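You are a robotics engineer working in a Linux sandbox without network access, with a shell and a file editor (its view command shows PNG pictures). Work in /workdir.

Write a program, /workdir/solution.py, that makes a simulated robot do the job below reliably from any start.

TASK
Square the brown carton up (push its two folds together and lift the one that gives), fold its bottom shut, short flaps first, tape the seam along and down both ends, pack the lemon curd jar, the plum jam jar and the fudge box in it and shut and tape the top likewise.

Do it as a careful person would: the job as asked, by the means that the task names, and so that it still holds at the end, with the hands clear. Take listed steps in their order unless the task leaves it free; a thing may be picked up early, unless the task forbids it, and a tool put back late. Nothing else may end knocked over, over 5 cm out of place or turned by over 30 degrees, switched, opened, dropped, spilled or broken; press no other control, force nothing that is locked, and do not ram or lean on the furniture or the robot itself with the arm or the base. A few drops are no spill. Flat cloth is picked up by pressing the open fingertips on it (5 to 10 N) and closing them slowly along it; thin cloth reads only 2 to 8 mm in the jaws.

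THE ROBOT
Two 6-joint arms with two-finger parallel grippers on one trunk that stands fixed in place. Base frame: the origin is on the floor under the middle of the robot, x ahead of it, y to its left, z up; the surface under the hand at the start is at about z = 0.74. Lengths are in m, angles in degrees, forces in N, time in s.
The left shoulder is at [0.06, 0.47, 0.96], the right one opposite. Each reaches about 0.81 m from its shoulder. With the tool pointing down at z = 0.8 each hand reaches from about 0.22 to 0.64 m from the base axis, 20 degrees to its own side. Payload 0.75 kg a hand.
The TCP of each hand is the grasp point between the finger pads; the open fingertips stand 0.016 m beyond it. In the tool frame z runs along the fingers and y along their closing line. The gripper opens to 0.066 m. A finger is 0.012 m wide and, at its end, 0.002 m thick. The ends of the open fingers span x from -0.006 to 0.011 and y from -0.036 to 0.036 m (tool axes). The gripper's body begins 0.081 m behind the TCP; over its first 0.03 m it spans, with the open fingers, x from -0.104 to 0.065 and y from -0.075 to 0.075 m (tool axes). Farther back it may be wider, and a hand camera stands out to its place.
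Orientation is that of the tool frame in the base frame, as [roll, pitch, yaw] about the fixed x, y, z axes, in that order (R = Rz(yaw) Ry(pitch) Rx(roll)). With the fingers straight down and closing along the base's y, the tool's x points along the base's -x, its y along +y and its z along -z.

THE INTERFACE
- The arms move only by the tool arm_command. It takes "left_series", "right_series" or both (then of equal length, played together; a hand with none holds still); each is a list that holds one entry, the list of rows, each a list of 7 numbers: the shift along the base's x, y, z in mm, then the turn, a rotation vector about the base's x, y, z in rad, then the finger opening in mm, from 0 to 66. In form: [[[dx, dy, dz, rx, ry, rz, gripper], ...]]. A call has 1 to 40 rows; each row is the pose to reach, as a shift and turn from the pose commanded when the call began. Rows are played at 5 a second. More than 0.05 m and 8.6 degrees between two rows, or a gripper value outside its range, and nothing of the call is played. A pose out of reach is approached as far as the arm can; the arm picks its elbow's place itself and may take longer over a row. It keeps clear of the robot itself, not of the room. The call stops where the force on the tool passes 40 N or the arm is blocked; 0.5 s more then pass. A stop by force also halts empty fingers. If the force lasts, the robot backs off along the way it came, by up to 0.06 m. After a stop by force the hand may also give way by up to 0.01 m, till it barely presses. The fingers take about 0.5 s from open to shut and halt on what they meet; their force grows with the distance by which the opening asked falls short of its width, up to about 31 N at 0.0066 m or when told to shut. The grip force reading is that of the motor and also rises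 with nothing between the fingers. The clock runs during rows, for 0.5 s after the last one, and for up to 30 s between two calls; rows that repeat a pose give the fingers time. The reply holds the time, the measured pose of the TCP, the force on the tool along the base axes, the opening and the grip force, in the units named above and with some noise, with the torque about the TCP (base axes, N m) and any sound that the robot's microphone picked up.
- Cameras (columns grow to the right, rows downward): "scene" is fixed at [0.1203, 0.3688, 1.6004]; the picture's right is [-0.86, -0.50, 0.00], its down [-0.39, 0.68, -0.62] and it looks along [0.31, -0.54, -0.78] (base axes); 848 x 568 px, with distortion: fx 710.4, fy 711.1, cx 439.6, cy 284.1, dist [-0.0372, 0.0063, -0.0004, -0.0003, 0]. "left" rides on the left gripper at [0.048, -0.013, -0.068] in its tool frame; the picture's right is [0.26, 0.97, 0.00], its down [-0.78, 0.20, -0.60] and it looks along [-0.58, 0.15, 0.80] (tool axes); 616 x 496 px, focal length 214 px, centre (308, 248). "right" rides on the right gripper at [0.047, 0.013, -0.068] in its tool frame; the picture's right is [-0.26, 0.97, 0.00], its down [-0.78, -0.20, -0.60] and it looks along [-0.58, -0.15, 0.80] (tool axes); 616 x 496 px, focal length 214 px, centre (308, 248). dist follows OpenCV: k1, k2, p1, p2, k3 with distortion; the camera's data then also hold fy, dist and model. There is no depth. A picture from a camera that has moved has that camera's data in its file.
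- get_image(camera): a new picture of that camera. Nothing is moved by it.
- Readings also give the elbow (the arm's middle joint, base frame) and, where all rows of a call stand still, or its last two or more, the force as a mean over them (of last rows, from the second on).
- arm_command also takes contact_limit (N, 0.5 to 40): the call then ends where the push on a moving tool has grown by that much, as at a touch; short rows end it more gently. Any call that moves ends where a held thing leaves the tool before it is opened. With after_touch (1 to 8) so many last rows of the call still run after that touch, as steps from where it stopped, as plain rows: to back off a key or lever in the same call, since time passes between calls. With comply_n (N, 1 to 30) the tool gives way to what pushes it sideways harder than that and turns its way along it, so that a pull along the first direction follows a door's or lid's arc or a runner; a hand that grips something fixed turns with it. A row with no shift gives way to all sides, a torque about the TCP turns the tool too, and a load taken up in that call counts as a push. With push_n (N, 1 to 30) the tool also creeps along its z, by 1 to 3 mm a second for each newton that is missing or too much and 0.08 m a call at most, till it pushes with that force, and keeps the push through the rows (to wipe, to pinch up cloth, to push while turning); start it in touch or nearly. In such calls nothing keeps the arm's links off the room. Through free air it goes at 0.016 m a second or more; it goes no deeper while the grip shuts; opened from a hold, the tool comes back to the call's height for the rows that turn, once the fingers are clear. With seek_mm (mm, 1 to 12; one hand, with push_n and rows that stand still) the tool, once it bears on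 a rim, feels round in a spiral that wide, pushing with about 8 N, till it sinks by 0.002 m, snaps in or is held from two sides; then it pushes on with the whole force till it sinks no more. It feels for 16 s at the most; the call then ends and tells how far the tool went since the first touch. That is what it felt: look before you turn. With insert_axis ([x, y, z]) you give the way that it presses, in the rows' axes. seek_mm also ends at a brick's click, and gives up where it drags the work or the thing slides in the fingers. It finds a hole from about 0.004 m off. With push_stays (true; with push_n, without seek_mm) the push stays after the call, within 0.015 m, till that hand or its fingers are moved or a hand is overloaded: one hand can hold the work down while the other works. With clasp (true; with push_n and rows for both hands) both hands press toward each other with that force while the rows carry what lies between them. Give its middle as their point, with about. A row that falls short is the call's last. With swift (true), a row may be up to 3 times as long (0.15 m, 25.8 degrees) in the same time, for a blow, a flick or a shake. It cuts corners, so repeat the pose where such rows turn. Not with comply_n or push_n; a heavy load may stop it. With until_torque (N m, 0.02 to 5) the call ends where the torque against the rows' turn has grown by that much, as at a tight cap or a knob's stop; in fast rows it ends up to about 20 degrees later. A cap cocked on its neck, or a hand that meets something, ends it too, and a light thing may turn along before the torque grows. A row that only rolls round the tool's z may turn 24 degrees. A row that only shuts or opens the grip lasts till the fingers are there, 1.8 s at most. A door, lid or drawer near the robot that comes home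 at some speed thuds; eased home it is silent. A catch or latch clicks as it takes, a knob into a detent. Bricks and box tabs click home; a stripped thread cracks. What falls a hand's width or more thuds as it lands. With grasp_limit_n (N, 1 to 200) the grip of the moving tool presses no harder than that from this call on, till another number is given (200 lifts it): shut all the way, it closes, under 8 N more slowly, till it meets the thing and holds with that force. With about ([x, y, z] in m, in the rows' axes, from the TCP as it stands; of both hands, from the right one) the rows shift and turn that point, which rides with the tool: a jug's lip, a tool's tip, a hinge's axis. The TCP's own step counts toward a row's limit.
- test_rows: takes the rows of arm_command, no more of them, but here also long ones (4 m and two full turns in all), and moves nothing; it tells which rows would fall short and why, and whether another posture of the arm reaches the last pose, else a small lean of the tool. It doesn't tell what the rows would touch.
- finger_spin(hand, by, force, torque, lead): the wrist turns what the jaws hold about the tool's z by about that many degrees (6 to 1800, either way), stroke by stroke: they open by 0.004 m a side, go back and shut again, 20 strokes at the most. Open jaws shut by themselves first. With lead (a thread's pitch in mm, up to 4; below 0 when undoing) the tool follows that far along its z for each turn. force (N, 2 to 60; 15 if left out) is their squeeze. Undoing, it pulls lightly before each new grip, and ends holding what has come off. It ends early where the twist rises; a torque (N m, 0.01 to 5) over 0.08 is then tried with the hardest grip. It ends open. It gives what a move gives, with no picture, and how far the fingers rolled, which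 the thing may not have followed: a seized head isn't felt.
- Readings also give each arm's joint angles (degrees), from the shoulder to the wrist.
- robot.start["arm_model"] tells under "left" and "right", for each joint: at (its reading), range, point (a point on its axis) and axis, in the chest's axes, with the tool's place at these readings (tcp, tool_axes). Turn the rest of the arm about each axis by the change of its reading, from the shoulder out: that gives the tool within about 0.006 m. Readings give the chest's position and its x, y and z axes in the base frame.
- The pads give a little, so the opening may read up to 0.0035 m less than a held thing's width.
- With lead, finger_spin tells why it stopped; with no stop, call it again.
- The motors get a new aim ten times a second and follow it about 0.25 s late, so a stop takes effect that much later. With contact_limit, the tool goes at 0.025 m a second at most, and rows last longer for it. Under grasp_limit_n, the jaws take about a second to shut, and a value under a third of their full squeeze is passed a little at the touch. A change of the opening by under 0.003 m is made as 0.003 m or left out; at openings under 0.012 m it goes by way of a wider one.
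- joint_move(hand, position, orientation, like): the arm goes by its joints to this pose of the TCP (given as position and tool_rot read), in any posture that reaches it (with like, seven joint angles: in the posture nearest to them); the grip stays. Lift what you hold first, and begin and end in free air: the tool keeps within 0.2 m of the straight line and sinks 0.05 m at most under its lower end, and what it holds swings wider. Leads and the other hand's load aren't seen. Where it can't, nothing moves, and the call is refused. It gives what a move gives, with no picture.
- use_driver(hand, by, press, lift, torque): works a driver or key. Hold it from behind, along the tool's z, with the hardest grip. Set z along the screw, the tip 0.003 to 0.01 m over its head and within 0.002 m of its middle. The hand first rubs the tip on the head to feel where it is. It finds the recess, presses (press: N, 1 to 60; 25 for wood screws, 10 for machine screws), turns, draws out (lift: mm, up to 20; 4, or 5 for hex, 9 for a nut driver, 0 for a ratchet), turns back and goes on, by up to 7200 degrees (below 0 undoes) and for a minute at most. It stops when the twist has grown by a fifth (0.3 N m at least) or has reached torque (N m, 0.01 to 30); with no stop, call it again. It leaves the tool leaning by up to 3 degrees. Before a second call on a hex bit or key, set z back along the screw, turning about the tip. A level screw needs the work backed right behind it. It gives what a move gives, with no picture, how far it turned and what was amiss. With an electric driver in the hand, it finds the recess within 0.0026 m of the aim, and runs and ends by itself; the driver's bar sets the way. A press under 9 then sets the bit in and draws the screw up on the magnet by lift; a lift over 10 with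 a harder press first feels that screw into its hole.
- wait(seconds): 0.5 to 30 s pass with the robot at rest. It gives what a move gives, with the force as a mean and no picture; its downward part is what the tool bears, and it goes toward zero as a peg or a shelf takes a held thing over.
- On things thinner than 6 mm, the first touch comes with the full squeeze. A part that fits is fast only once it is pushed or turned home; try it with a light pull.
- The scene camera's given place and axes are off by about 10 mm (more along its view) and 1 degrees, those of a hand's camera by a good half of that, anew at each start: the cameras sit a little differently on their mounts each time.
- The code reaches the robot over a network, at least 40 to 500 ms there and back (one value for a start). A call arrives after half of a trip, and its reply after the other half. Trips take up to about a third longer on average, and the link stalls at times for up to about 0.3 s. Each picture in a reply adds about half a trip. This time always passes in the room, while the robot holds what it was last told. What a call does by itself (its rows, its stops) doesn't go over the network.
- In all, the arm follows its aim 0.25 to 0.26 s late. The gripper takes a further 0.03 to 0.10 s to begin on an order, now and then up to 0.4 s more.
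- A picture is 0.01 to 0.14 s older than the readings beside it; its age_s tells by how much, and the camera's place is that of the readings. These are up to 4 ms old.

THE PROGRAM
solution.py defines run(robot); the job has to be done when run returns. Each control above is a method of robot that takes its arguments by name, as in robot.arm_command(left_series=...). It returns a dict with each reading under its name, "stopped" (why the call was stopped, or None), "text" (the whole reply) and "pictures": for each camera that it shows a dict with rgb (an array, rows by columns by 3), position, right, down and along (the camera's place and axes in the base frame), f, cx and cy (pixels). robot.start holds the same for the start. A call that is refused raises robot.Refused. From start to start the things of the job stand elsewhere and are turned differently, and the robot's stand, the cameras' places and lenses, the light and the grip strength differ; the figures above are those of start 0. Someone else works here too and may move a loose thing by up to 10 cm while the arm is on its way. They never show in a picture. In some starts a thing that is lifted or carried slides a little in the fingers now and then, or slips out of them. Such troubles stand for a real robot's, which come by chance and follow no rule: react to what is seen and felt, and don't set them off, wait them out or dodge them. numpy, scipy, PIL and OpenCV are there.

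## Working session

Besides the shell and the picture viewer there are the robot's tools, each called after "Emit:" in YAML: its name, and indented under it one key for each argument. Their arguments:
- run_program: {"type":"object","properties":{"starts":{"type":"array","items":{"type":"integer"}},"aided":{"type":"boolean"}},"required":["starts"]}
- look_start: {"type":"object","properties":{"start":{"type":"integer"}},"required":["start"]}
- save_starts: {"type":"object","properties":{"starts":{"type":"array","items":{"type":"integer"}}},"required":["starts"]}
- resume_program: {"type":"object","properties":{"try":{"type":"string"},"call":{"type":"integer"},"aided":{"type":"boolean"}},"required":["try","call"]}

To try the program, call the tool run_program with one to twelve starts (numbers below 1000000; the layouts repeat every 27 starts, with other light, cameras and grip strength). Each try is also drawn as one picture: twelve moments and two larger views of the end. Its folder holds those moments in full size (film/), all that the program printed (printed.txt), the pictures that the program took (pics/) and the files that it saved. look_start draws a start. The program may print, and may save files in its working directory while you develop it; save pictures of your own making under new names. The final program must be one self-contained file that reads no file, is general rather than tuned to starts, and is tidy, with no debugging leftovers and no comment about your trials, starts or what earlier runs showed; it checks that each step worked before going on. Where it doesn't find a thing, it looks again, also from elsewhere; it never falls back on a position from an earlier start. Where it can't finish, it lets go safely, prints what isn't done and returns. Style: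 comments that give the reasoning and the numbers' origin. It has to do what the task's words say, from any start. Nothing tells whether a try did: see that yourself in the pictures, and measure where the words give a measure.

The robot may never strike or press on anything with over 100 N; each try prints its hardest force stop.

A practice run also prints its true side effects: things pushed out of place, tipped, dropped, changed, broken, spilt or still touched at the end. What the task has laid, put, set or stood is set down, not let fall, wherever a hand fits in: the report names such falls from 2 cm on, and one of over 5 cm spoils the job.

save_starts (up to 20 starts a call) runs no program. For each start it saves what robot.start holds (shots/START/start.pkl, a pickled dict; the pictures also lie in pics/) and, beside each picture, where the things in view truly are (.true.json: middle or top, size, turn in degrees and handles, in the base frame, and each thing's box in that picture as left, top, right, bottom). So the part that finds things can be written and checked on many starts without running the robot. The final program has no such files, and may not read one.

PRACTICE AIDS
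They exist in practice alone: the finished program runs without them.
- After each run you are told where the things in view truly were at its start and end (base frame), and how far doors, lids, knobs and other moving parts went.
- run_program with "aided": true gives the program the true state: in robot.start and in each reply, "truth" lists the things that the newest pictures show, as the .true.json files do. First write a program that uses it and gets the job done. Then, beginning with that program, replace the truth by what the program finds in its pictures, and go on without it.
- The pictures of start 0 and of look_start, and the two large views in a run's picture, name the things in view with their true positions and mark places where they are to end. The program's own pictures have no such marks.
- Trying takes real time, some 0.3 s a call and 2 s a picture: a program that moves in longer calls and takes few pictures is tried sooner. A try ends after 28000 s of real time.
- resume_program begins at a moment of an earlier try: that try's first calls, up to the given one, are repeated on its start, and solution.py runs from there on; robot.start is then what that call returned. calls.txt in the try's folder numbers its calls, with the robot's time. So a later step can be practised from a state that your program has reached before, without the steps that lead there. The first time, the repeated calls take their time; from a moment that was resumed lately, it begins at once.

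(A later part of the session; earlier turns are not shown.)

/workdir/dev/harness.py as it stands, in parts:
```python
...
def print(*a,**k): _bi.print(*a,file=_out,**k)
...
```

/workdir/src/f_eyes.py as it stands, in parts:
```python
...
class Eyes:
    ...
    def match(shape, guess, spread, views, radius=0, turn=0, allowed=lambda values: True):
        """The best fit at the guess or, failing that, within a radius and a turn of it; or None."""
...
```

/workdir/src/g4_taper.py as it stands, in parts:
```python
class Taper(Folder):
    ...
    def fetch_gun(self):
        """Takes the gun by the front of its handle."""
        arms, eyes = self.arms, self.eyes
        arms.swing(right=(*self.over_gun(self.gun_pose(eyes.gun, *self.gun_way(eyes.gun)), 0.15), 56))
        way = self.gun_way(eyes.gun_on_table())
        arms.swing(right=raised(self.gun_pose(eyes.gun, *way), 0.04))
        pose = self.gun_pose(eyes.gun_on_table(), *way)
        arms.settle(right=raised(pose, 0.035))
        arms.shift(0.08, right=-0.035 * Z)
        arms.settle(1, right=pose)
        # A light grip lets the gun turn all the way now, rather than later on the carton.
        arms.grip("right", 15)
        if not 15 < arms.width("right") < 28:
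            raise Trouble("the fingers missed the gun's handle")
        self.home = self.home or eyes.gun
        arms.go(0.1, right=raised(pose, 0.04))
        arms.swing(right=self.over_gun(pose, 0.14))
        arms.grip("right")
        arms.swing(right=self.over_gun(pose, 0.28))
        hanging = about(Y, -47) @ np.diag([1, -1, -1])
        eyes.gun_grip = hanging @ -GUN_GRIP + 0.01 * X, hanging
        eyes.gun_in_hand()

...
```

Emit:
run_program:
  starts: [4,11,0,25]
  aided: true

```text
start 4: the program ran to its end; ended at 639 s after 384 calls; force stops 0; side effects: none; picture: runs/074_start4/film.png
truly, at the start (base frame, m): brown carton middle [0.341, -0.131, 0.742], turned -44.0 degrees; lemon curd jar middle [0.315, 0.182, 0.772], turned -136.0 degrees; brown carton inside top [0.312, -0.161, 0.818], turned -44.0 degrees; plum jam jar middle [0.387, 0.087, 0.772], turned 77.0 degrees; fudge box middle [0.463, 0.229, 0.757], turned 36.0 degrees; brown carton left wall middle [0.319, -0.11, 0.748], turned to 2.0 degrees (shut 90.0, open 0.0); brown carton left bottom flap middle [0.262, -0.169, 0.748], turned to 0.0 degrees (shut 90.0, open 0.0); brown carton left top flap middle [0.377, -0.051, 0.748], turned to 0.0 degrees (shut 90.0, open 0.0); brown carton front bottom flap middle [0.281, -0.193, 0.742], turned to 0.0 degrees (shut 90.0, open 0.0); brown carton front top flap middle [0.401, -0.069, 0.742], turned to 0.0 degrees (shut 90.0, open 0.0); brown carton back wall middle [0.449, -0.235, 0.751], turned to 178.0 degrees (shut 90.0, open 0.0); brown carton back bottom flap middle [0.389, -0.297, 0.751], turned to 0.0 degrees (shut 90.0, open 0.0); brown carton back top flap middle [0.509, -0.173, 0.751], turned to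 0.0 degrees (shut 90.0, open 0.0); red tape gun middle [0.422, -0.47, 0.769], turned 20.0 degrees
truly, at the end (base frame, m): brown carton middle [0.356, -0.156, 0.79], turned 156.0 degrees; red tape gun middle [0.422, -0.463, 0.769], turned 21.0 degrees; brown carton front top flap middle [0.372, -0.121, 0.838], turned to 90.1 degrees (shut 90.0, open 0.0); brown carton left top flap middle [0.447, -0.114, 0.831], turned to 94.1 degrees (shut 90.0, open 0.0); brown carton right top flap middle [0.323, -0.055, 0.834], turned to 90.0 degrees (shut 90.0, open 0.0); brown carton left wall middle [0.483, -0.129, 0.79], turned to 87.4 degrees (shut 90.0, open 0.0); brown carton back top flap middle [0.398, -0.048, 0.838], turned to 90.3 degrees (shut 90.0, open 0.0)
truly, parts that move: brown carton left wall turns from 90 (shut) to 0 (open) degrees: 2 at the start, 2 to 135 on the way, 87.4 at the end; brown carton left bottom flap turns from 90 (shut) to 0 (open) degrees: 0 at the start, 0 to 168.5 on the way, 91.4 at the end; brown carton left top flap turns from 90 (shut) to 0 (open) degrees: 0 at the start, 0 to 166.8 on the way, 94.1 at the end; brown carton front bottom flap turns from 90 (shut) to 0 (open) degrees: 0 at the start, -2.3 to 90.5 on the way, 90 at the end; brown carton front top flap turns from 90 (shut) to 0 (open) degrees: 0 at the start, -63.8 to 90.4 on the way, 90.1 at the end; brown carton back wall turns from 90 (shut) to 0 (open) degrees: 178 at the start, 45 to 178 on the way, 92.6 at the end; brown carton back bottom flap turns from 90 (shut) to 0 (open) degrees: 0 at the start, 0 to 90.4 on the way, 90 at the end; brown carton back top flap turns from 90 (shut) to 0 (open) degrees: 0 at the start, -54.4 to 90.3 on the way, 90.3 at the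 end

start 11: the program ran to its end; ended at 668 s after 404 calls; force stops 0; side effects: none; picture: runs/074_start11/film.png
truly, at the start (base frame, m): brown carton middle [0.494, -0.057, 0.742], turned -88.0 degrees; lemon curd jar middle [0.336, 0.157, 0.772], turned 67.0 degrees; brown carton inside top [0.452, -0.058, 0.818], turned -88.0 degrees; plum jam jar middle [0.69, 0.217, 0.772], turned 40.0 degrees; fudge box middle [0.558, 0.223, 0.757], turned 90.0 degrees; brown carton left bottom flap middle [0.411, -0.029, 0.748], turned to 0.0 degrees (shut 90.0, open 0.0); brown carton front bottom flap middle [0.408, -0.06, 0.742], turned to 0.0 degrees (shut 90.0, open 0.0); brown carton back bottom flap middle [0.413, -0.209, 0.751], turned to 0.0 degrees (shut 90.0, open 0.0); brown carton left wall middle [0.493, -0.027, 0.748], turned to 2.0 degrees (shut 90.0, open 0.0); brown carton right bottom flap middle [0.418, -0.239, 0.744], turned to -0.0 degrees (shut 90.0, open 0.0); brown carton back wall middle [0.499, -0.207, 0.751], turned to 178.0 degrees (shut 90.0, open 0.0); brown carton left top flap middle [0.576, -0.024, 0.748], turned to 0.0 degrees (shut 90.0, open 0.0); brown carton right wall middle [0.5, -0.237, 0.744], turned to 2.0 degrees (shut 90.0, open 0.0); brown carton front top flap middle [0.581, -0.054, 0.742], turned to 0.0 degrees (shut 90.0, open 0.0); brown carton back top flap middle [0.586, -0.204, 0.751], turned to 0.0 degrees (shut 90.0, open 0.0)
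truly, at the end (base frame, m): brown carton middle [0.354, -0.158, 0.79], turned 156.0 degrees; brown carton front top flap middle [0.369, -0.123, 0.838], turned to 90.1 degrees (shut 90.0, open 0.0); brown carton left top flap middle [0.444, -0.116, 0.831], turned to 95.0 degrees (shut 90.0, open 0.0); red tape gun middle [0.559, -0.493, 0.769], turned -17.0 degrees; brown carton right top flap middle [0.319, -0.057, 0.834], turned to 90.0 degrees (shut 90.0, open 0.0); brown carton left wall middle [0.479, -0.129, 0.79], turned to 87.4 degrees (shut 90.0, open 0.0); brown carton front bottom flap middle [0.369, -0.123, 0.742], turned to 90.1 degrees (shut 90.0, open 0.0); brown carton back top flap middle [0.394, -0.05, 0.838], turned to 90.3 degrees (shut 90.0, open 0.0)
truly, parts that move: brown carton left bottom flap turns from 90 (shut) to 0 (open) degrees: 0 at the start, 0 to 169.3 on the way, 91 at the end; brown carton front bottom flap turns from 90 (shut) to 0 (open) degrees: 0 at the start, -1.8 to 90.5 on the way, 90.1 at the end; brown carton back bottom flap turns from 90 (shut) to 0 (open) degrees: 0 at the start, 0 to 90.5 on the way, 90 at the end; brown carton left wall turns from 90 (shut) to 0 (open) degrees: 2 at the start, 2 to 135 on the way, 87.4 at the end; brown carton right bottom flap turns from 90 (shut) to 0 (open) degrees: -0 at the start, -0 to 166.1 on the way, 89.7 at the end; brown carton back wall turns from 90 (shut) to 0 (open) degrees: 178 at the start, 45 to 178 on the way, 92.6 at the end; brown carton left top flap turns from 90 (shut) to 0 (open) degrees: 0 at the start, 0 to 166.7 on the way, 95 at the end; brown carton right wall turns from 90 (shut) to 0 (open) degrees: 2 at the start, 2 to 135 on the way, 87.4 at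 the end

start 0: the program ran to its end; ended at 725 s after 431 calls; force stops 0; side effects: none; picture: runs/074_start0/film.png
truly, at the start (base frame, m): brown carton middle [0.396, -0.131, 0.742], turned -110.0 degrees; lemon curd jar middle [0.314, 0.042, 0.772], turned 162.0 degrees; brown carton inside top [0.356, -0.117, 0.818], turned -110.0 degrees; plum jam jar middle [0.558, 0.129, 0.772], turned -64.0 degrees; fudge box middle [0.434, 0.211, 0.757], turned -163.0 degrees; brown carton left bottom flap middle [0.329, -0.075, 0.748], turned to 0.0 degrees (shut 90.0, open 0.0); brown carton left wall middle [0.406, -0.103, 0.748], turned to 2.0 degrees (shut 90.0, open 0.0); brown carton front bottom flap middle [0.315, -0.102, 0.742], turned to 0.0 degrees (shut 90.0, open 0.0); brown carton back bottom flap middle [0.264, -0.243, 0.751], turned to 0.0 degrees (shut 90.0, open 0.0); brown carton back wall middle [0.345, -0.272, 0.751], turned to 178.0 degrees (shut 90.0, open 0.0); brown carton left top flap middle [0.484, -0.131, 0.748], turned to 0.0 degrees (shut 90.0, open 0.0); brown carton front top flap middle [0.477, -0.16, 0.742], turned to 0.0 degrees (shut 90.0, open 0.0); brown carton back top flap middle [0.426, -0.301, 0.751], turned to 0.0 degrees (shut 90.0, open 0.0)
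truly, at the end (base frame, m): brown carton middle [0.361, -0.159, 0.79], turned 156.0 degrees; brown carton front top flap middle [0.376, -0.124, 0.838], turned to 90.1 degrees (shut 90.0, open 0.0); red tape gun middle [0.525, -0.526, 0.769], turned -27.0 degrees; brown carton left top flap middle [0.451, -0.117, 0.83], turned to 96.7 degrees (shut 90.0, open 0.0); brown carton right top flap middle [0.326, -0.058, 0.834], turned to 90.0 degrees (shut 90.0, open 0.0); brown carton left wall middle [0.486, -0.13, 0.79], turned to 87.4 degrees (shut 90.0, open 0.0); brown carton back top flap middle [0.401, -0.051, 0.838], turned to 90.3 degrees (shut 90.0, open 0.0)
truly, parts that move: brown carton left bottom flap turns from 90 (shut) to 0 (open) degrees: 0 at the start, 0 to 168.8 on the way, 94.6 at the end; brown carton left wall turns from 90 (shut) to 0 (open) degrees: 2 at the start, 2 to 135 on the way, 87.4 at the end; brown carton front bottom flap turns from 90 (shut) to 0 (open) degrees: 0 at the start, -3 to 90.5 on the way, 90 at the end; brown carton back bottom flap turns from 90 (shut) to 0 (open) degrees: 0 at the start, 0 to 90.5 on the way, 90 at the end; brown carton back wall turns from 90 (shut) to 0 (open) degrees: 178 at the start, 45 to 178 on the way, 92.6 at the end; brown carton left top flap turns from 90 (shut) to 0 (open) degrees: 0 at the start, 0 to 167.5 on the way, 96.7 at the end; brown carton front top flap turns from 90 (shut) to 0 (open) degrees: 0 at the start, -65.8 to 90.3 on the way, 90.1 at the end; brown carton back top flap turns from 90 (shut) to 0 (open) degrees: 0 at the start, -58.5 to 90.4 on the way, 90.3 at the end

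start 25: the program ran to its end; ended at 178 s after 84 calls; force stops 1, the hardest at 40 N; side effects: none; picture: runs/074_start25/film.png
truly, at the start (base frame, m): brown carton middle [0.414, -0.262, 0.742], turned -43.0 degrees; lemon curd jar middle [0.465, 0.028, 0.772], turned 92.0 degrees; brown carton inside top [0.385, -0.293, 0.818], turned -43.0 degrees; plum jam jar middle [0.629, -0.045, 0.772], turned -136.0 degrees; fudge box middle [0.38, 0.051, 0.757], turned -110.0 degrees; brown carton left bottom flap middle [0.336, -0.303, 0.748], turned to 0.0 degrees (shut 90.0, open 0.0); brown carton front bottom flap middle [0.355, -0.326, 0.742], turned to 0.0 degrees (shut 90.0, open 0.0); brown carton left wall middle [0.392, -0.242, 0.748], turned to 2.0 degrees (shut 90.0, open 0.0); brown carton back bottom flap middle [0.466, -0.427, 0.751], turned to 0.0 degrees (shut 90.0, open 0.0); brown carton left top flap middle [0.448, -0.181, 0.748], turned to 0.0 degrees (shut 90.0, open 0.0); brown carton back wall middle [0.524, -0.364, 0.751], turned to 178.0 degrees (shut 90.0, open 0.0); brown carton front top flap middle [0.472, -0.199, 0.742], turned to 0.0 degrees (shut 90.0, open 0.0); brown carton back top flap middle [0.583, -0.3, 0.751], turned to 0.0 degrees (shut 90.0, open 0.0); red tape gun middle [0.437, -0.631, 0.769], turned 30.0 degrees
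truly, at the end (base frame, m): brown carton middle [0.414, -0.262, 0.742], turned -43.0 degrees; lemon curd jar middle [0.465, 0.028, 0.772], turned 92.0 degrees; brown carton inside top [0.385, -0.293, 0.818], turned -43.0 degrees; plum jam jar middle [0.629, -0.045, 0.772], turned -136.0 degrees; fudge box middle [0.359, -0.907, 0.757], turned 136.0 degrees; brown carton left top flap middle [0.448, -0.181, 0.748], turned to 0.0 degrees (shut 90.0, open 0.0); brown carton front top flap middle [0.472, -0.199, 0.742], turned to 0.0 degrees (shut 90.0, open 0.0); brown carton left wall middle [0.392, -0.242, 0.748], turned to 2.0 degrees (shut 90.0, open 0.0); brown carton left bottom flap middle [0.336, -0.303, 0.748], turned to 0.0 degrees (shut 90.0, open 0.0); brown carton front bottom flap middle [0.355, -0.326, 0.742], turned to 0.0 degrees (shut 90.0, open 0.0); brown carton back top flap middle [0.583, -0.3, 0.751], turned to 0.0 degrees (shut 90.0, open 0.0)
truly, parts that move: brown carton left bottom flap turns from 90 (shut) to 0 (open) degrees: 0 at the start, 0 to 0 on the way, 0 at the end; brown carton front bottom flap turns from 90 (shut) to 0 (open) degrees: 0 at the start, 0 to 0 on the way, 0 at the end; brown carton left wall turns from 90 (shut) to 0 (open) degrees: 2 at the start, 2 to 2 on the way, 2 at the end; brown carton back bottom flap turns from 90 (shut) to 0 (open) degrees: 0 at the start, 0 to 0 on the way, 0 at the end; brown carton left top flap turns from 90 (shut) to 0 (open) degrees: 0 at the start, 0 to 0 on the way, 0 at the end; brown carton back wall turns from 90 (shut) to 0 (open) degrees: 178 at the start, 178 to 178 on the way, 178 at the end; brown carton front top flap turns from 90 (shut) to 0 (open) degrees: 0 at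 the start, 0 to 0 on the way, 0 at the end; brown carton back top flap turns from 90 (shut) to 0 (open) degrees: 0 at the start, 0 to 0 on the way, 0 at the end
<run_path>.Trouble: the fudge box is not to be seen
```

```bash
cd /workdir; cut -c1-190 runs/074_start25/out.txt | grep -v "^ " | head -40; for k in 4 11 0; do echo == $k; grep -E "Trouble|TROUBLE|NO |heard|END" runs/074_start$k/out.txt | cut -c1-200; done
```

```text
[6] look carton flat lrlrlr s0.87 u9 [  0.466  -0.3   -41.717] d[-3 13] 1.3 ang [2 0 0 0 0] | lw=2 C[0.414, -0.262, 0.742] y-43 t0 
[6] look gun  lrlrlr s0.87 u53 [ 0.44  -0.602 30.539] d[ 3 29] 1 tilt 0 z 0.769
[6] look good fudge box lrlrlr s0.97 u15 [   0.39     0.074 -109.955] d[10 23] 0 tilt 0 z 0.757
[6] look good first jar lrlrlr s0.95 u10 [0.481 0.05  0.   ] d[16 22] 0 tilt 0 z 0.772
[6] look good second jar lrlrlr s0.93 u6 [ 0.658 -0.026  0.   ] d[29 19] 0 tilt 0 z 0.772
[9] look good fudge box r s0.88 u0 [   0.381    0.062 -111.048] d[ 1 11] -1 tilt 0 z 0.757
[11] look good fudge box r s0.92 u1 [   0.382    0.06  -111.156] d[2 9] -1 tilt 0 z 0.757
[20] TROUBLE in ['put', 'move_good', 'clear_goods'] 1071 stopped in row 1 (right hand): the force on the tool passed its limit at 40 N (the readings are from after the stop); the commanded p
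Trouble: stopped in row 1 (right hand): the force on the tool passed its limit at 40 N (the readings are from after the stop); the commanded pose is now the measured one
[39] look carton flat lrlrlr s0.97 u12 [  0.47   -0.303 -42.44 ] 
[39] look gun  lrlrlr s0.97 u8 [ 0.438 -0.616 30.244] d[ 1 15] 0 tilt 0 z 0.769
[39] NO good fudge box lrlrlr s0.00 u0 [   0.382    0.06  -111.156] d[ 23 967] -67 tilt 0 z 0.757
[39] NO good fudge box lrlrlr s0.00 u0 [   0.382    0.06  -111.156] d[ 23 967] -67 tilt 0 z 0.757
[39] look good first jar lrlrlr s0.93 u3 [0.474 0.038 0.   ] d[ 9 10] 0 tilt 0 z 0.772
[39] look good second jar lrlrlr s0.76 u7 [ 0.642 -0.038  0.   ] d[13  7] 0 tilt 0 z 0.772
[42] NO good fudge box r s0.00 u0 [   0.382    0.06  -111.156] d[ 23 967] -67 tilt 0 z 0.757
Trouble: the fudge box is not to be seen
[53] look carton flat lrlrlr s0.98 u6 [  0.467  -0.304 -42.348] 
[53] look gun  lrlrlr s0.97 u6 [ 0.436 -0.617 30.197] d[-1 14] 0 tilt 0 z 0.769
[53] NO good fudge box lrlrlr s0.00 u0 [   0.382    0.06  -111.156] d[ 23 967] -67 tilt 0 z 0.757
[53] NO good fudge box lrlrlr s0.00 u0 [   0.382    0.06  -111.156] d[ 23 967] -67 tilt 0 z 0.757
[53] look good first jar lrlrlr s0.93 u2 [0.469 0.036 0.   ] d[4 8] 0 tilt 0 z 0.772
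[53] look good second jar lrlrlr s0.83 u7 [ 0.637 -0.043  0.   ] d[8 2] 0 tilt 0 z 0.772
[56] NO good fudge box r s0.00 u0 [   0.382    0.06  -111.156] d[ 23 967] -67 tilt 0 z 0.757
Trouble: the fudge box is not to be seen
[67] look carton flat lrlrlr s0.98 u5 [  0.466  -0.305 -42.348] 
[67] look gun  lrlrlr s0.98 u5 [ 0.435 -0.618 30.035] d[-2 13] 0 tilt 0 z 0.769
[67] NO good fudge box lrlrlr s0.00 u0 [   0.382    0.06  -111.156] d[ 23 967] -67 tilt 0 z 0.757
[67] NO good fudge box lrlrlr s0.00 u0 [   0.382    0.06  -111.156] d[ 23 967] -67 tilt 0 z 0.757
[67] look good first jar lrlrlr s0.93 u2 [0.468 0.034 0.   ] d[3 6] 0 tilt 0 z 0.772
[67] look good second jar lrlrlr s0.81 u5 [ 0.635 -0.045  0.   ] d[6 0] 0 tilt 0 z 0.772
[70] NO good fudge box r s0.00 u0 [   0.382    0.06  -111.156] d[ 23 967] -67 tilt 0 z 0.757
Trouble: the fudge box is not to be seen
[81] look carton flat lrlrlr s0.97 u5 [  0.466  -0.305 -42.397] 
[81] look gun  lrlrlr s0.97 u4 [ 0.434 -0.618 29.967] d[-3 13] -0 tilt 0 z 0.769
[81] NO good fudge box lrlrlr s0.00 u0 [   0.382    0.06  -111.156] d[ 23 967] -67 tilt 0 z 0.757
[81] NO good fudge box lrlrlr s0.00 u0 [   0.382    0.06  -111.156] d[ 23 967] -67 tilt 0 z 0.757
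[81] look good first jar lrlrlr s0.93 u2 [0.467 0.033 0.   ] d[2 5] 0 tilt 0 z 0.772
[81] look good second jar lrlrlr s0.83 u4 [ 0.634 -0.045  0.   ] d[5 0] 0 tilt 0 z 0.772
[84] NO good fudge box r s0.00 u0 [   0.382    0.06  -111.156] d[ 23 967] -67 tilt 0 z 0.757
== 4
[161] NO roller  l s0.16 u0 [ 1  2 -1  0  0  0] 
[336] NO roller  l s0.00 u0 [0 0 0 0 0 0] 
END True 639.1 {'left': array([-0.959, -0.12 ,  0.   ,  0.623,  1.441, -0.65 , -0.03 ]), 'right': array([ 0.145, -0.359,  0.   ,  0.565, -0.087, -1.177, -1.161])}
== 11
[179] NO roller  l s0.50 u0 [ 1 -1  3  0  0  0] 
[356] NO roller  l s0.00 u0 [0 0 0 0 0 0] 
END True 668.4 {'left': array([ 0.521,  0.342,  0.   , -0.957,  0.506,  0.759,  0.024]), 'right': array([ 0.351, -0.208,  0.   ,  0.806, -2.59 ,  0.861,  0.262])}
== 0
[28] NO good first jar l s0.00 u0 [0.56  0.122 0.   ] d[ 99 -18] 0 tilt 0 z 0.772
Trouble: the first jar is not to be seen
[203] NO roller  l s0.00 u0 [0 0 0 0 0 0] 
[382] NO roller  l s0.00 u0 [0 0 0 0 0 0] 
END True 724.6 {'left': array([-1.108, -0.382,  0.   ,  0.652,  3.281, -0.687, -1.166]), 'right': array([-0.802, -0.403,  0.   ,  0.715,  1.659, -0.073,  2.463])}
```

```bash
cd /workdir && cat > dev/tp.py <<'E'
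# tp.py RUN... : compact tape traces
import sys,re
for d in sys.argv[1:]:
    print('==',d); o=[]
    for l in open(f'/workdir/runs/{d}/out.txt'):
        m=re.match(r'\[(\d+)\] \[(.*?)\] est \[(.*?)\](?: true \[(.*?)\] lean (\S+) box \[.*?\])? M (\S+) q6 (\S+)(.*)',l)
        if m:
            f=lambda s:','.join((s or '?').replace(',',' ').split())
            o.append(f"{m[1]} {f(m[2]):18} {f(m[3]):12} {f(m[4]):12} {m[5]:>2} {m[6]:>5} {m[7]:>2}{m[8]:9}")
        elif 'roller' in l or 'gun_in_hand' in l: o.append(' '.join(l.split())[:60].ljust(68))
    h=[i for i,l in enumerate(o) if 'gun_in_hand' in l]; k=h[2] if len(h)>2 else len(o)
    A,B=o[:k],o[k:]
    for i in range(max(len(A),len(B))): print((A[i] if i<len(A) else '').ljust(69),'|',B[i] if i<len(B) else '')
E
python3 dev/tp.py 074_start4 074_start11 074_start0
```

```text
== 074_start4
[153] look gun_in_hand r s0.83 u1 [ -6 0 -2 -6 -96 -2]                | [328] look gun_in_hand r s0.84 u0 [ -5 0 -2 -6 -86 -2]              
[158] look gun_in_hand r s0.78 u0 [ 0 0 0 -2 3 2]                     | [333] look gun_in_hand r s0.73 u0 [ 0 0 0 0 -2 1]                   
160 40,42,10,0,0       43,7,51      48,2,58      11  0.25 69          | 335 40,42,10,0,0       50,9,57      52,9,64      12  0.22 50         
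[161] NO roller l s0.16 u0 [ 1 2 -1 0 0 0]                            | [336] NO roller l s0.00 u0 [0 0 0 0 0 0]                            
162 25,30,10,0,0       29,3,26      33,0,33      10  0.25 65          | 337 25,30,10,0,0       35,3,31      36,5,37      11  0.28 47         
[163] look roller l s0.74 u0 [ 1 -1 9 0 0 0]                          | [338] look roller l s0.78 u0 [0 2 8 0 0 0]                          
164 139,30,10,0,0      142,2,38     142,-5,35    10 -0.02 72          | 339 139,30,10,0,0      147,0,39     151,-2,38    12 -0.01 51         
165 135,-52,10,0,0     139,0,-59    140,-5,-61    9  0.20 56          | 340 135,-52,10,0,0     147,4,-36    150,0,-38    12  0.22 37         
166 119,-52,10,-4,0    110,1,-58    121,-4,-61    8 -0.87 56          | 341 119,-52,10,-4,0    113,2,-47    120,1,-50     8 -0.83 38 rip     
167 119,-42,10,-4,0    105,-2,-55   120,-6,-59    9 -0.78 58          | 342 119,-42,10,-4,0    109,-5,-49   121,-8,-51   10 -0.80 40         
168 119,-20,10,-2,0    107,0,-32    122,-4,-36   10 -0.22 61          | 343 119,-20,10,-2,0    108,-1,-28   122,-5,-31   10  0.12 43         
169 119,-5,10,-2,0     107,1,-14    119,-5,-17   10 -0.25 64          | 344 119,-5,10,-2,0     109,0,-14    121,-2,-17    9 -0.12 45         
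170 119,3,10,-2,0      107,1,-3     121,-5,-6    10 -0.25 66          | 345 119,3,10,-2,0      109,0,-7     120,-1,-9     9 -0.14 46         
171 119,8,10,-2,0      105,2,4      119,-1,0     10  0.00 66          | 346 119,8,10,-2,0      109,1,-1     123,0,-4     10 -0.11 47         
172 119,13,10,-2,0     105,3,9      116,-1,5     10 -0.11 67          | 347 119,13,10,-2,0     107,1,5      120,0,2       9 -0.04 48         
173 119,18,10,-2,0     99,6,16      101,2,12      7  0.02 68          | 348 119,18,10,-2,0     105,2,9      116,1,7       8 -0.05 49         
174 107,18,11,-2,0     87,6,15      89,3,11       7  0.29 66 rip      | 349 119,23,10,-2,0     103,4,14     111,2,12      7  0.06 50         
175 95,12,14,-2,3      82,2,14      84,-2,11     12  0.12 61          | 350 107,23,11,-2,0     91,6,20      100,3,17      9  0.27 49         
176 70,12,20,0,4       76,-4,13     77,-4,11     20 -0.02 53 rip      | 351 95,12,14,-2,3      90,3,15      96,-1,13     13  0.14 43 snap rip
177 40,12,25,0,4       47,-4,12     49,-4,12     26 -0.17 50 rip      | 352 70,12,20,0,4       80,-3,15     84,-4,12     21 -0.03 37 rip     
179 10,12,32,0,4       12,-1,12     14,1,11      32 -0.17 49 rip      | 353 40,12,25,0,4       48,-3,12     52,-5,12     26 -0.01 36 rip     
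180 -20,12,38,0,4      -25,-1,12    -24,2,11     37  0.19 52 rip      | 355 10,12,32,0,4       10,-1,14     12,-3,12     31  0.38 40 rip     
181 -50,12,43,0,4      -55,-1,12    -55,4,12     41  0.07 57          | 356 -20,12,38,0,4      -22,-3,13    -22,-3,13    36  0.39 47         
182 -75,12,48,0,4      -75,-5,12    -77,0,11     47 -0.21 63 rip rip  | 357 -50,12,43,0,4      -48,-6,13    -48,-8,12    42  0.16 54         
183 -90,12,50,0,4      -89,-3,12    -91,2,10     49 -0.28 66          | 358 -75,12,48,0,4      -72,-2,13    -71,-4,13    47  0.04 61 snap    
184 -106,12,50,0,6     -107,-1,8    -103,2,11    50 -0.73 67 rip      | 359 -90,12,50,0,4      -86,-2,13    -85,-4,14    49  0.07 64         
185 -113,12,50,0,6     -131,-3,-8   -134,2,-12   43  0.24 68          | 360 -106,12,50,0,6     -104,0,11    -103,-2,13   48 -0.50 65 rip     
186 -119,-8,50,1,0     -106,0,7     -123,5,3     52  0.52 70          | 361 -113,12,50,0,6     -119,-1,5    -119,-3,5    46  0.14 66         
187 -119,-25,50,2,0    -102,-1,-2   -122,5,-9    53  0.52 70          | 362 -119,-8,50,1,0     -111,1,9     -117,0,5     51  0.83 68         
188 -119,-40,50,2,0    -102,0,-17   -121,4,-23   53  0.55 69          | 363 -119,-25,50,2,0    -110,9,11    -117,5,4     53  0.63 68         
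189 -119,-55,50,2,0    -102,-1,-32  -123,4,-40   53  0.49 68          | 364 -119,-40,50,2,0    -113,10,7    -117,3,5     57 -0.06 68         
190 -119,-55,42,1,0    -103,0,-48   -123,5,-54   45  0.11 62          | 365 -119,-55,50,2,0    -117,9,-8    -122,0,-9    57 -0.13 67 rip     
191 -119,-55,36,1,0    -104,0,-50   -124,6,-56   38  0.05 58          | 366 -119,-55,42,1,0    -124,13,-14  -122,1,-7    52 -0.65 60         
192 -119,-55,30,1,0    -107,0,-52   -126,4,-57   32  0.18 53          | 367 -119,-55,36,1,0    -126,15,-13  -120,2,-4    46 -0.53 54         
193 -119,-55,24,1,0    -113,3,-50   -132,8,-55   25  0.22 49          | 368 -119,-55,30,1,0    -125,20,-11  -121,1,-4    38 -0.47 47         
                                                                      | 369 -119,-55,24,1,0    -123,22,-8   -121,0,-2    31 -0.38 42         
== 074_start11
[171] look gun_in_hand r s0.74 u0 [ -1 0 0 -4 -60 -6]                 | [348] look gun_in_hand r s0.70 u0 [ 0 0 -1 -3 -43 -4]               
[176] look gun_in_hand r s0.84 u0 [ 0 0 0 -2 14 1]                    | [353] look gun_in_hand r s0.79 u0 [ 0 0 0 -3 17 -3]                 
178 40,42,10,0,0       41,2,50      39,9,55      10  0.14 61          | 355 40,42,10,0,0       50,9,56      42,17,62     12  0.19 43         
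[179] NO roller l s0.50 u0 [ 1 -1 3 0 0 0]                            | [356] NO roller l s0.00 u0 [0 0 0 0 0 0]                            
180 25,30,10,0,0       27,3,27      26,11,32     10  0.23 58          | 357 25,30,10,0,0       35,4,30      28,10,36     11  0.27 39         
[181] look roller l s0.72 u0 [0 8 5 0 0 0]                            | [358] look roller l s0.68 u1 [-3 9 6 0 0 0]                         
182 139,30,10,0,0      139,-1,37    139,-4,36    10 -0.01 66          | 359 139,30,10,0,0      146,0,39     146,1,39     11  0.01 46         
183 135,-52,10,0,0     137,-1,-57   138,-1,-57    9  0.21 50          | 360 135,-52,10,0,0     147,3,-36    149,5,-36    12  0.22 33         
184 119,-52,10,-4,0    110,-1,-56   120,-1,-57    8 -1.12 51          | 361 119,-52,10,-4,0    115,1,-47    121,2,-48     9 -1.05 34 rip     
185 119,-42,10,-4,0    105,-6,-53   119,-7,-54    9 -0.94 52          | 362 119,-42,10,-4,0    112,-5,-47   121,-3,-48    9 -0.97 35 snap rip
186 119,-20,10,-2,0    108,-2,-31   120,0,-33    10 -0.23 55          | 363 119,-20,10,-2,0    107,-1,-31   122,1,-31    10 -0.18 38 snap rip
187 119,-5,10,-2,0     108,0,-12    121,1,-14    10 -0.32 58          | 364 119,-5,10,-2,0     108,0,-14    121,2,-15     9 -0.19 40         
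188 119,3,10,-2,0      107,1,-1     120,1,-2     10 -0.33 60          | 365 119,3,10,-2,0      108,-1,-6    122,2,-7     10 -0.21 42         
189 119,8,10,-2,0      103,4,7      117,3,5      10 -0.17 60          | 366 119,8,10,-2,0      108,0,-1     122,2,-2     10 -0.19 43         
190 119,13,10,-2,0     100,4,12     110,3,10      9 -0.10 61          | 367 119,13,10,-2,0     108,0,5      119,3,3       9 -0.13 43         
191 107,13,11,-2,0     83,9,13      86,8,11       7  0.31 60 rip      | 368 119,18,10,-2,0     106,0,9      114,2,9       7 -0.14 44         
192 95,12,14,-2,3      78,2,13      80,3,12      11  0.12 54          | 369 119,23,10,-2,0     100,4,15     107,4,14      7  0.03 45         
193 70,12,20,0,4       73,-4,13     73,-3,11     20 -0.03 47          | 370 107,23,11,-2,0     89,7,21      96,6,20       8  0.27 44         
194 40,12,25,0,4       44,-4,12     46,-4,12     26 -0.14 43 rip      | 371 95,12,14,-2,3      86,2,14      92,3,13      12  0.14 38 snap rip
196 10,12,32,0,4       12,-1,13     12,-2,11     32 -0.32 42 rip      | 372 70,12,20,0,4       79,-3,14     82,-2,12     21  0.01 30 rip     
197 -20,12,38,0,4      -24,-2,13    -25,-2,12    37 -0.07 47 rip      | 373 40,12,25,0,4       47,-2,13     52,-3,13     26 -0.11 28 rip     
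198 -50,12,43,0,4      -58,-1,13    -58,-2,12    41  0.09 52          | 375 10,12,32,0,4       13,-2,14     14,-3,12     31  0.10 32 rip     
199 -75,12,48,0,4      -76,-6,12    -77,-6,11    47 -0.22 58 rip      | 376 -20,12,38,0,4      -25,-1,15    -24,-6,14    35  0.40 39         
200 -90,12,50,0,4      -90,-3,12    -92,-4,11    49 -0.33 62 rip      | 377 -50,12,43,0,4      -50,-7,12    -50,-11,13   41  0.17 48         
201 -106,12,50,0,6     -107,-2,10   -106,-2,11   49 -0.87 63          | 378 -75,12,48,0,4      -75,-4,13    -74,-9,13    46  0.12 55 snap    
202 -113,12,50,0,6     -133,-4,-10  -135,-6,-12  43  0.34 64          | 379 -90,12,50,0,4      -90,-2,13    -89,-8,14    48  0.12 58         
203 -119,-8,50,1,0     -105,-3,6    -124,-3,2    53  0.52 68          | 380 -106,12,50,0,6     -109,-1,11   -107,-8,13   47 -0.37 60 rip     
204 -119,-25,50,2,0    -100,3,5     -118,3,1     55  0.41 67          | 381 -113,12,50,0,6     -124,-5,-4   -123,-12,-3  44  0.30 60         
205 -119,-40,50,2,0    -102,2,-13   -123,-1,-17  54  0.31 66 rip      | 382 -119,-8,50,1,0     -103,2,13    -110,-4,12   53  0.50 63         
206 -119,-55,50,2,0    -102,0,-30   -123,-2,-35  54  0.55 65          | 383 -119,-25,50,2,0    -87,5,15     -93,-2,13    57 -0.01 64         
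207 -119,-55,42,1,0    -102,-1,-48  -124,-4,-52  45  0.11 58          | 384 -119,-40,50,2,0    -80,7,12     -85,0,13     60 -0.78 64         
208 -119,-55,36,1,0    -103,2,-48   -125,-2,-52  39  0.13 54          | 385 -119,-55,50,2,0    -79,7,3      -76,1,13     65 -1.09 63 rip     
209 -119,-55,30,1,0    -106,1,-50   -128,0,-53   32  0.21 49 snap     | 386 -119,-55,42,1,0    -83,10,-3    -71,1,14     60 -1.72 56         
                                                                      | 387 -119,-55,36,1,0    -84,11,-4    -70,1,13     54 -1.78 49         
                                                                      | 388 -119,-55,30,1,0    -85,15,-4    -68,3,12     48 -1.63 43         
                                                                      | 389 -119,-55,24,1,0    -83,16,-3    -62,2,13     43 -1.75 36 rip     
== 074_start0
[195] look gun_in_hand r s0.89 u2 [ -11 0 2 -3 -151 -3]               | [374] look gun_in_hand r s0.88 u0 [ -6 0 0 0 -89 5]                 
[200] look gun_in_hand r s0.89 u1 [ 4 0 8 -8 -24 6]                   | [379] look gun_in_hand r s0.88 u0 [ 0 0 -1 -4 -2 -1]                
202 40,42,10,0,0       43,7,48      45,9,54      10  0.23 76          | 381 40,42,10,0,0       50,10,58     55,11,62     12  0.23 49         
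[203] NO roller l s0.00 u0 [0 0 0 0 0 0]                              | [382] NO roller l s0.00 u0 [0 0 0 0 0 0]                            
204 25,30,10,0,0       29,4,26      31,5,33       9  0.26 72          | 383 25,30,10,0,0       34,3,30      38,4,34      11  0.27 46         
[205] look roller l s0.76 u0 [1 0 8 0 0 0]                            | [384] look roller l s0.82 u0 [3 1 5 0 0 0]                          
206 139,30,10,0,0      141,1,38     141,-2,35     9 -0.07 80          | 385 139,30,10,0,0      146,1,40     147,-1,38    11  0.00 51         
207 135,-52,10,0,0     139,-1,-60   140,-3,-63    9  0.21 61          | 386 135,-52,10,0,0     147,3,-36    149,1,-37    12  0.22 38         
208 119,-52,10,-4,0    109,0,-58    121,0,-61     8 -1.02 62          | 387 119,-52,10,-4,0    113,2,-47    122,2,-49     9 -0.91 39 rip snap rip
209 119,-42,10,-4,0    105,-2,-52   121,-2,-56    9 -0.91 64          | 388 119,-42,10,-4,0    111,-4,-48   121,-5,-50   10 -0.77 40         
210 119,-20,10,-2,0    108,1,-31    120,1,-34    10 -0.22 67          | 389 119,-20,10,-2,0    107,0,-30    122,0,-32    10 -0.03 43         
211 119,-5,10,-2,0     107,2,-10    119,0,-13    10 -0.24 70          | 390 119,-5,10,-2,0     107,1,-15    123,1,-18    10 -0.10 46         
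212 119,3,10,-2,0      107,3,4      120,3,0      10 -0.15 72          | 391 119,3,10,-2,0      107,2,-6     122,1,-8     10 -0.12 47         
213 119,8,10,-2,0      105,4,11     116,3,7      10 -0.17 73          | 392 119,8,10,-2,0      107,1,-2     123,1,-5     10 -0.15 48         
214 107,8,11,-2,0      106,0,7      115,0,4      10 -0.32 70          | 393 119,13,10,-2,0     106,1,4      121,0,2      10 -0.07 49         
215 95,12,14,-2,3      106,-7,6     115,-9,3     15 -0.57 67 rip      | 394 119,18,10,-2,0     103,3,10     117,2,7       9  0.02 50         
216 70,12,20,0,4       99,-11,4     116,-10,6    26 -0.68 59          | 395 119,23,10,-2,0     102,3,13     115,2,10      9  0.04 50         
217 40,12,25,0,4       45,6,11      60,8,11      29 -0.14 56 rip      | 396 107,23,11,-2,0     91,6,20      101,4,18      9  0.32 49         
219 10,12,32,0,4       12,6,10      24,9,11      35 -0.22 55 rip      | 397 95,12,14,-2,3      88,2,14      99,2,13      14  0.16 43 snap rip
220 -20,12,38,0,4      -22,4,11     -9,9,11      41 -0.08 57 rip      | 398 70,12,20,0,4       78,-3,13     89,-2,13     23  0.05 36 rip     
221 -50,12,43,0,4      -54,2,13     -46,6,11     44  0.04 62          | 399 40,12,25,0,4       47,-4,12     55,-3,12     26 -0.00 35 rip     
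222 -75,12,48,0,4      -74,-1,12    -68,4,12     50 -0.24 67 rip      | 401 10,12,32,0,4       10,0,12      19,2,13      32  0.22 38 rip     
223 -90,12,50,0,4      -89,-1,12    -85,5,10     51 -0.28 70 rip      | 402 -20,12,38,0,4      -24,-1,14    -18,1,14     36  0.43 44         
224 -106,12,50,0,6     -105,-1,11   -99,3,11     52 -0.97 72 rip      | 403 -50,12,43,0,4      -50,-6,12    -46,-4,13    42  0.23 52         
225 -113,12,50,0,6     -113,0,11    -106,2,11    52 -0.83 72          | 404 -75,12,48,0,4      -74,-3,13    -71,-2,13    47  0.13 59 snap    
226 -120,12,50,0,6     -137,-4,-7   -141,0,-17   44  0.28 73          | 405 -90,12,50,0,4      -89,-2,12    -87,0,13     48  0.09 62         
227 -119,-8,50,1,0     -104,-1,5    -127,3,-4    53  0.55 76          | 406 -106,12,50,0,6     -106,0,12    -102,2,13    49 -0.52 63 rip     
228 -119,-25,50,2,0    -98,0,0      -122,4,-10   54  0.41 76 rip      | 407 -113,12,50,0,6     -118,-1,7    -115,-1,9    47  0.21 64         
229 -119,-40,50,2,0    -98,-1,-15   -121,4,-24   55  0.44 75          | 408 -120,12,50,0,6     -130,-4,-3   -129,-1,-3   45  0.31 65         
230 -119,-55,50,2,0    -98,-1,-30   -123,4,-41   54  0.43 74          | 409 -119,-8,50,1,0     -101,1,11    -112,3,11    54  0.53 68         
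231 -119,-55,42,1,0    -102,2,-48   -126,7,-57   45  0.10 67          | 410 -119,-25,50,2,0    -89,7,13     -100,8,13    57  0.00 68         
232 -119,-55,36,1,0    -101,1,-49   -125,6,-58   39  0.11 62          | 411 -119,-40,50,2,0    -82,6,10     -90,8,13     61 -0.79 68         
233 -119,-55,30,1,0    -104,2,-50   -128,6,-60   33  0.16 58 snap     | 412 -119,-55,50,2,0    -80,5,1      -83,8,13     65 -1.16 68 rip     
                                                                      | 413 -119,-55,42,1,0    -85,11,-4    -79,9,14     60 -1.82 59         
                                                                      | 414 -119,-55,36,1,0    -86,13,-4    -77,9,14     54 -1.83 54         
                                                                      | 415 -119,-55,30,1,0    -85,15,-2    -71,10,14    48 -1.81 48         
                                                                      | 416 -119,-55,24,1,0    -85,19,-1    -68,11,14    43 -1.78 42         
```

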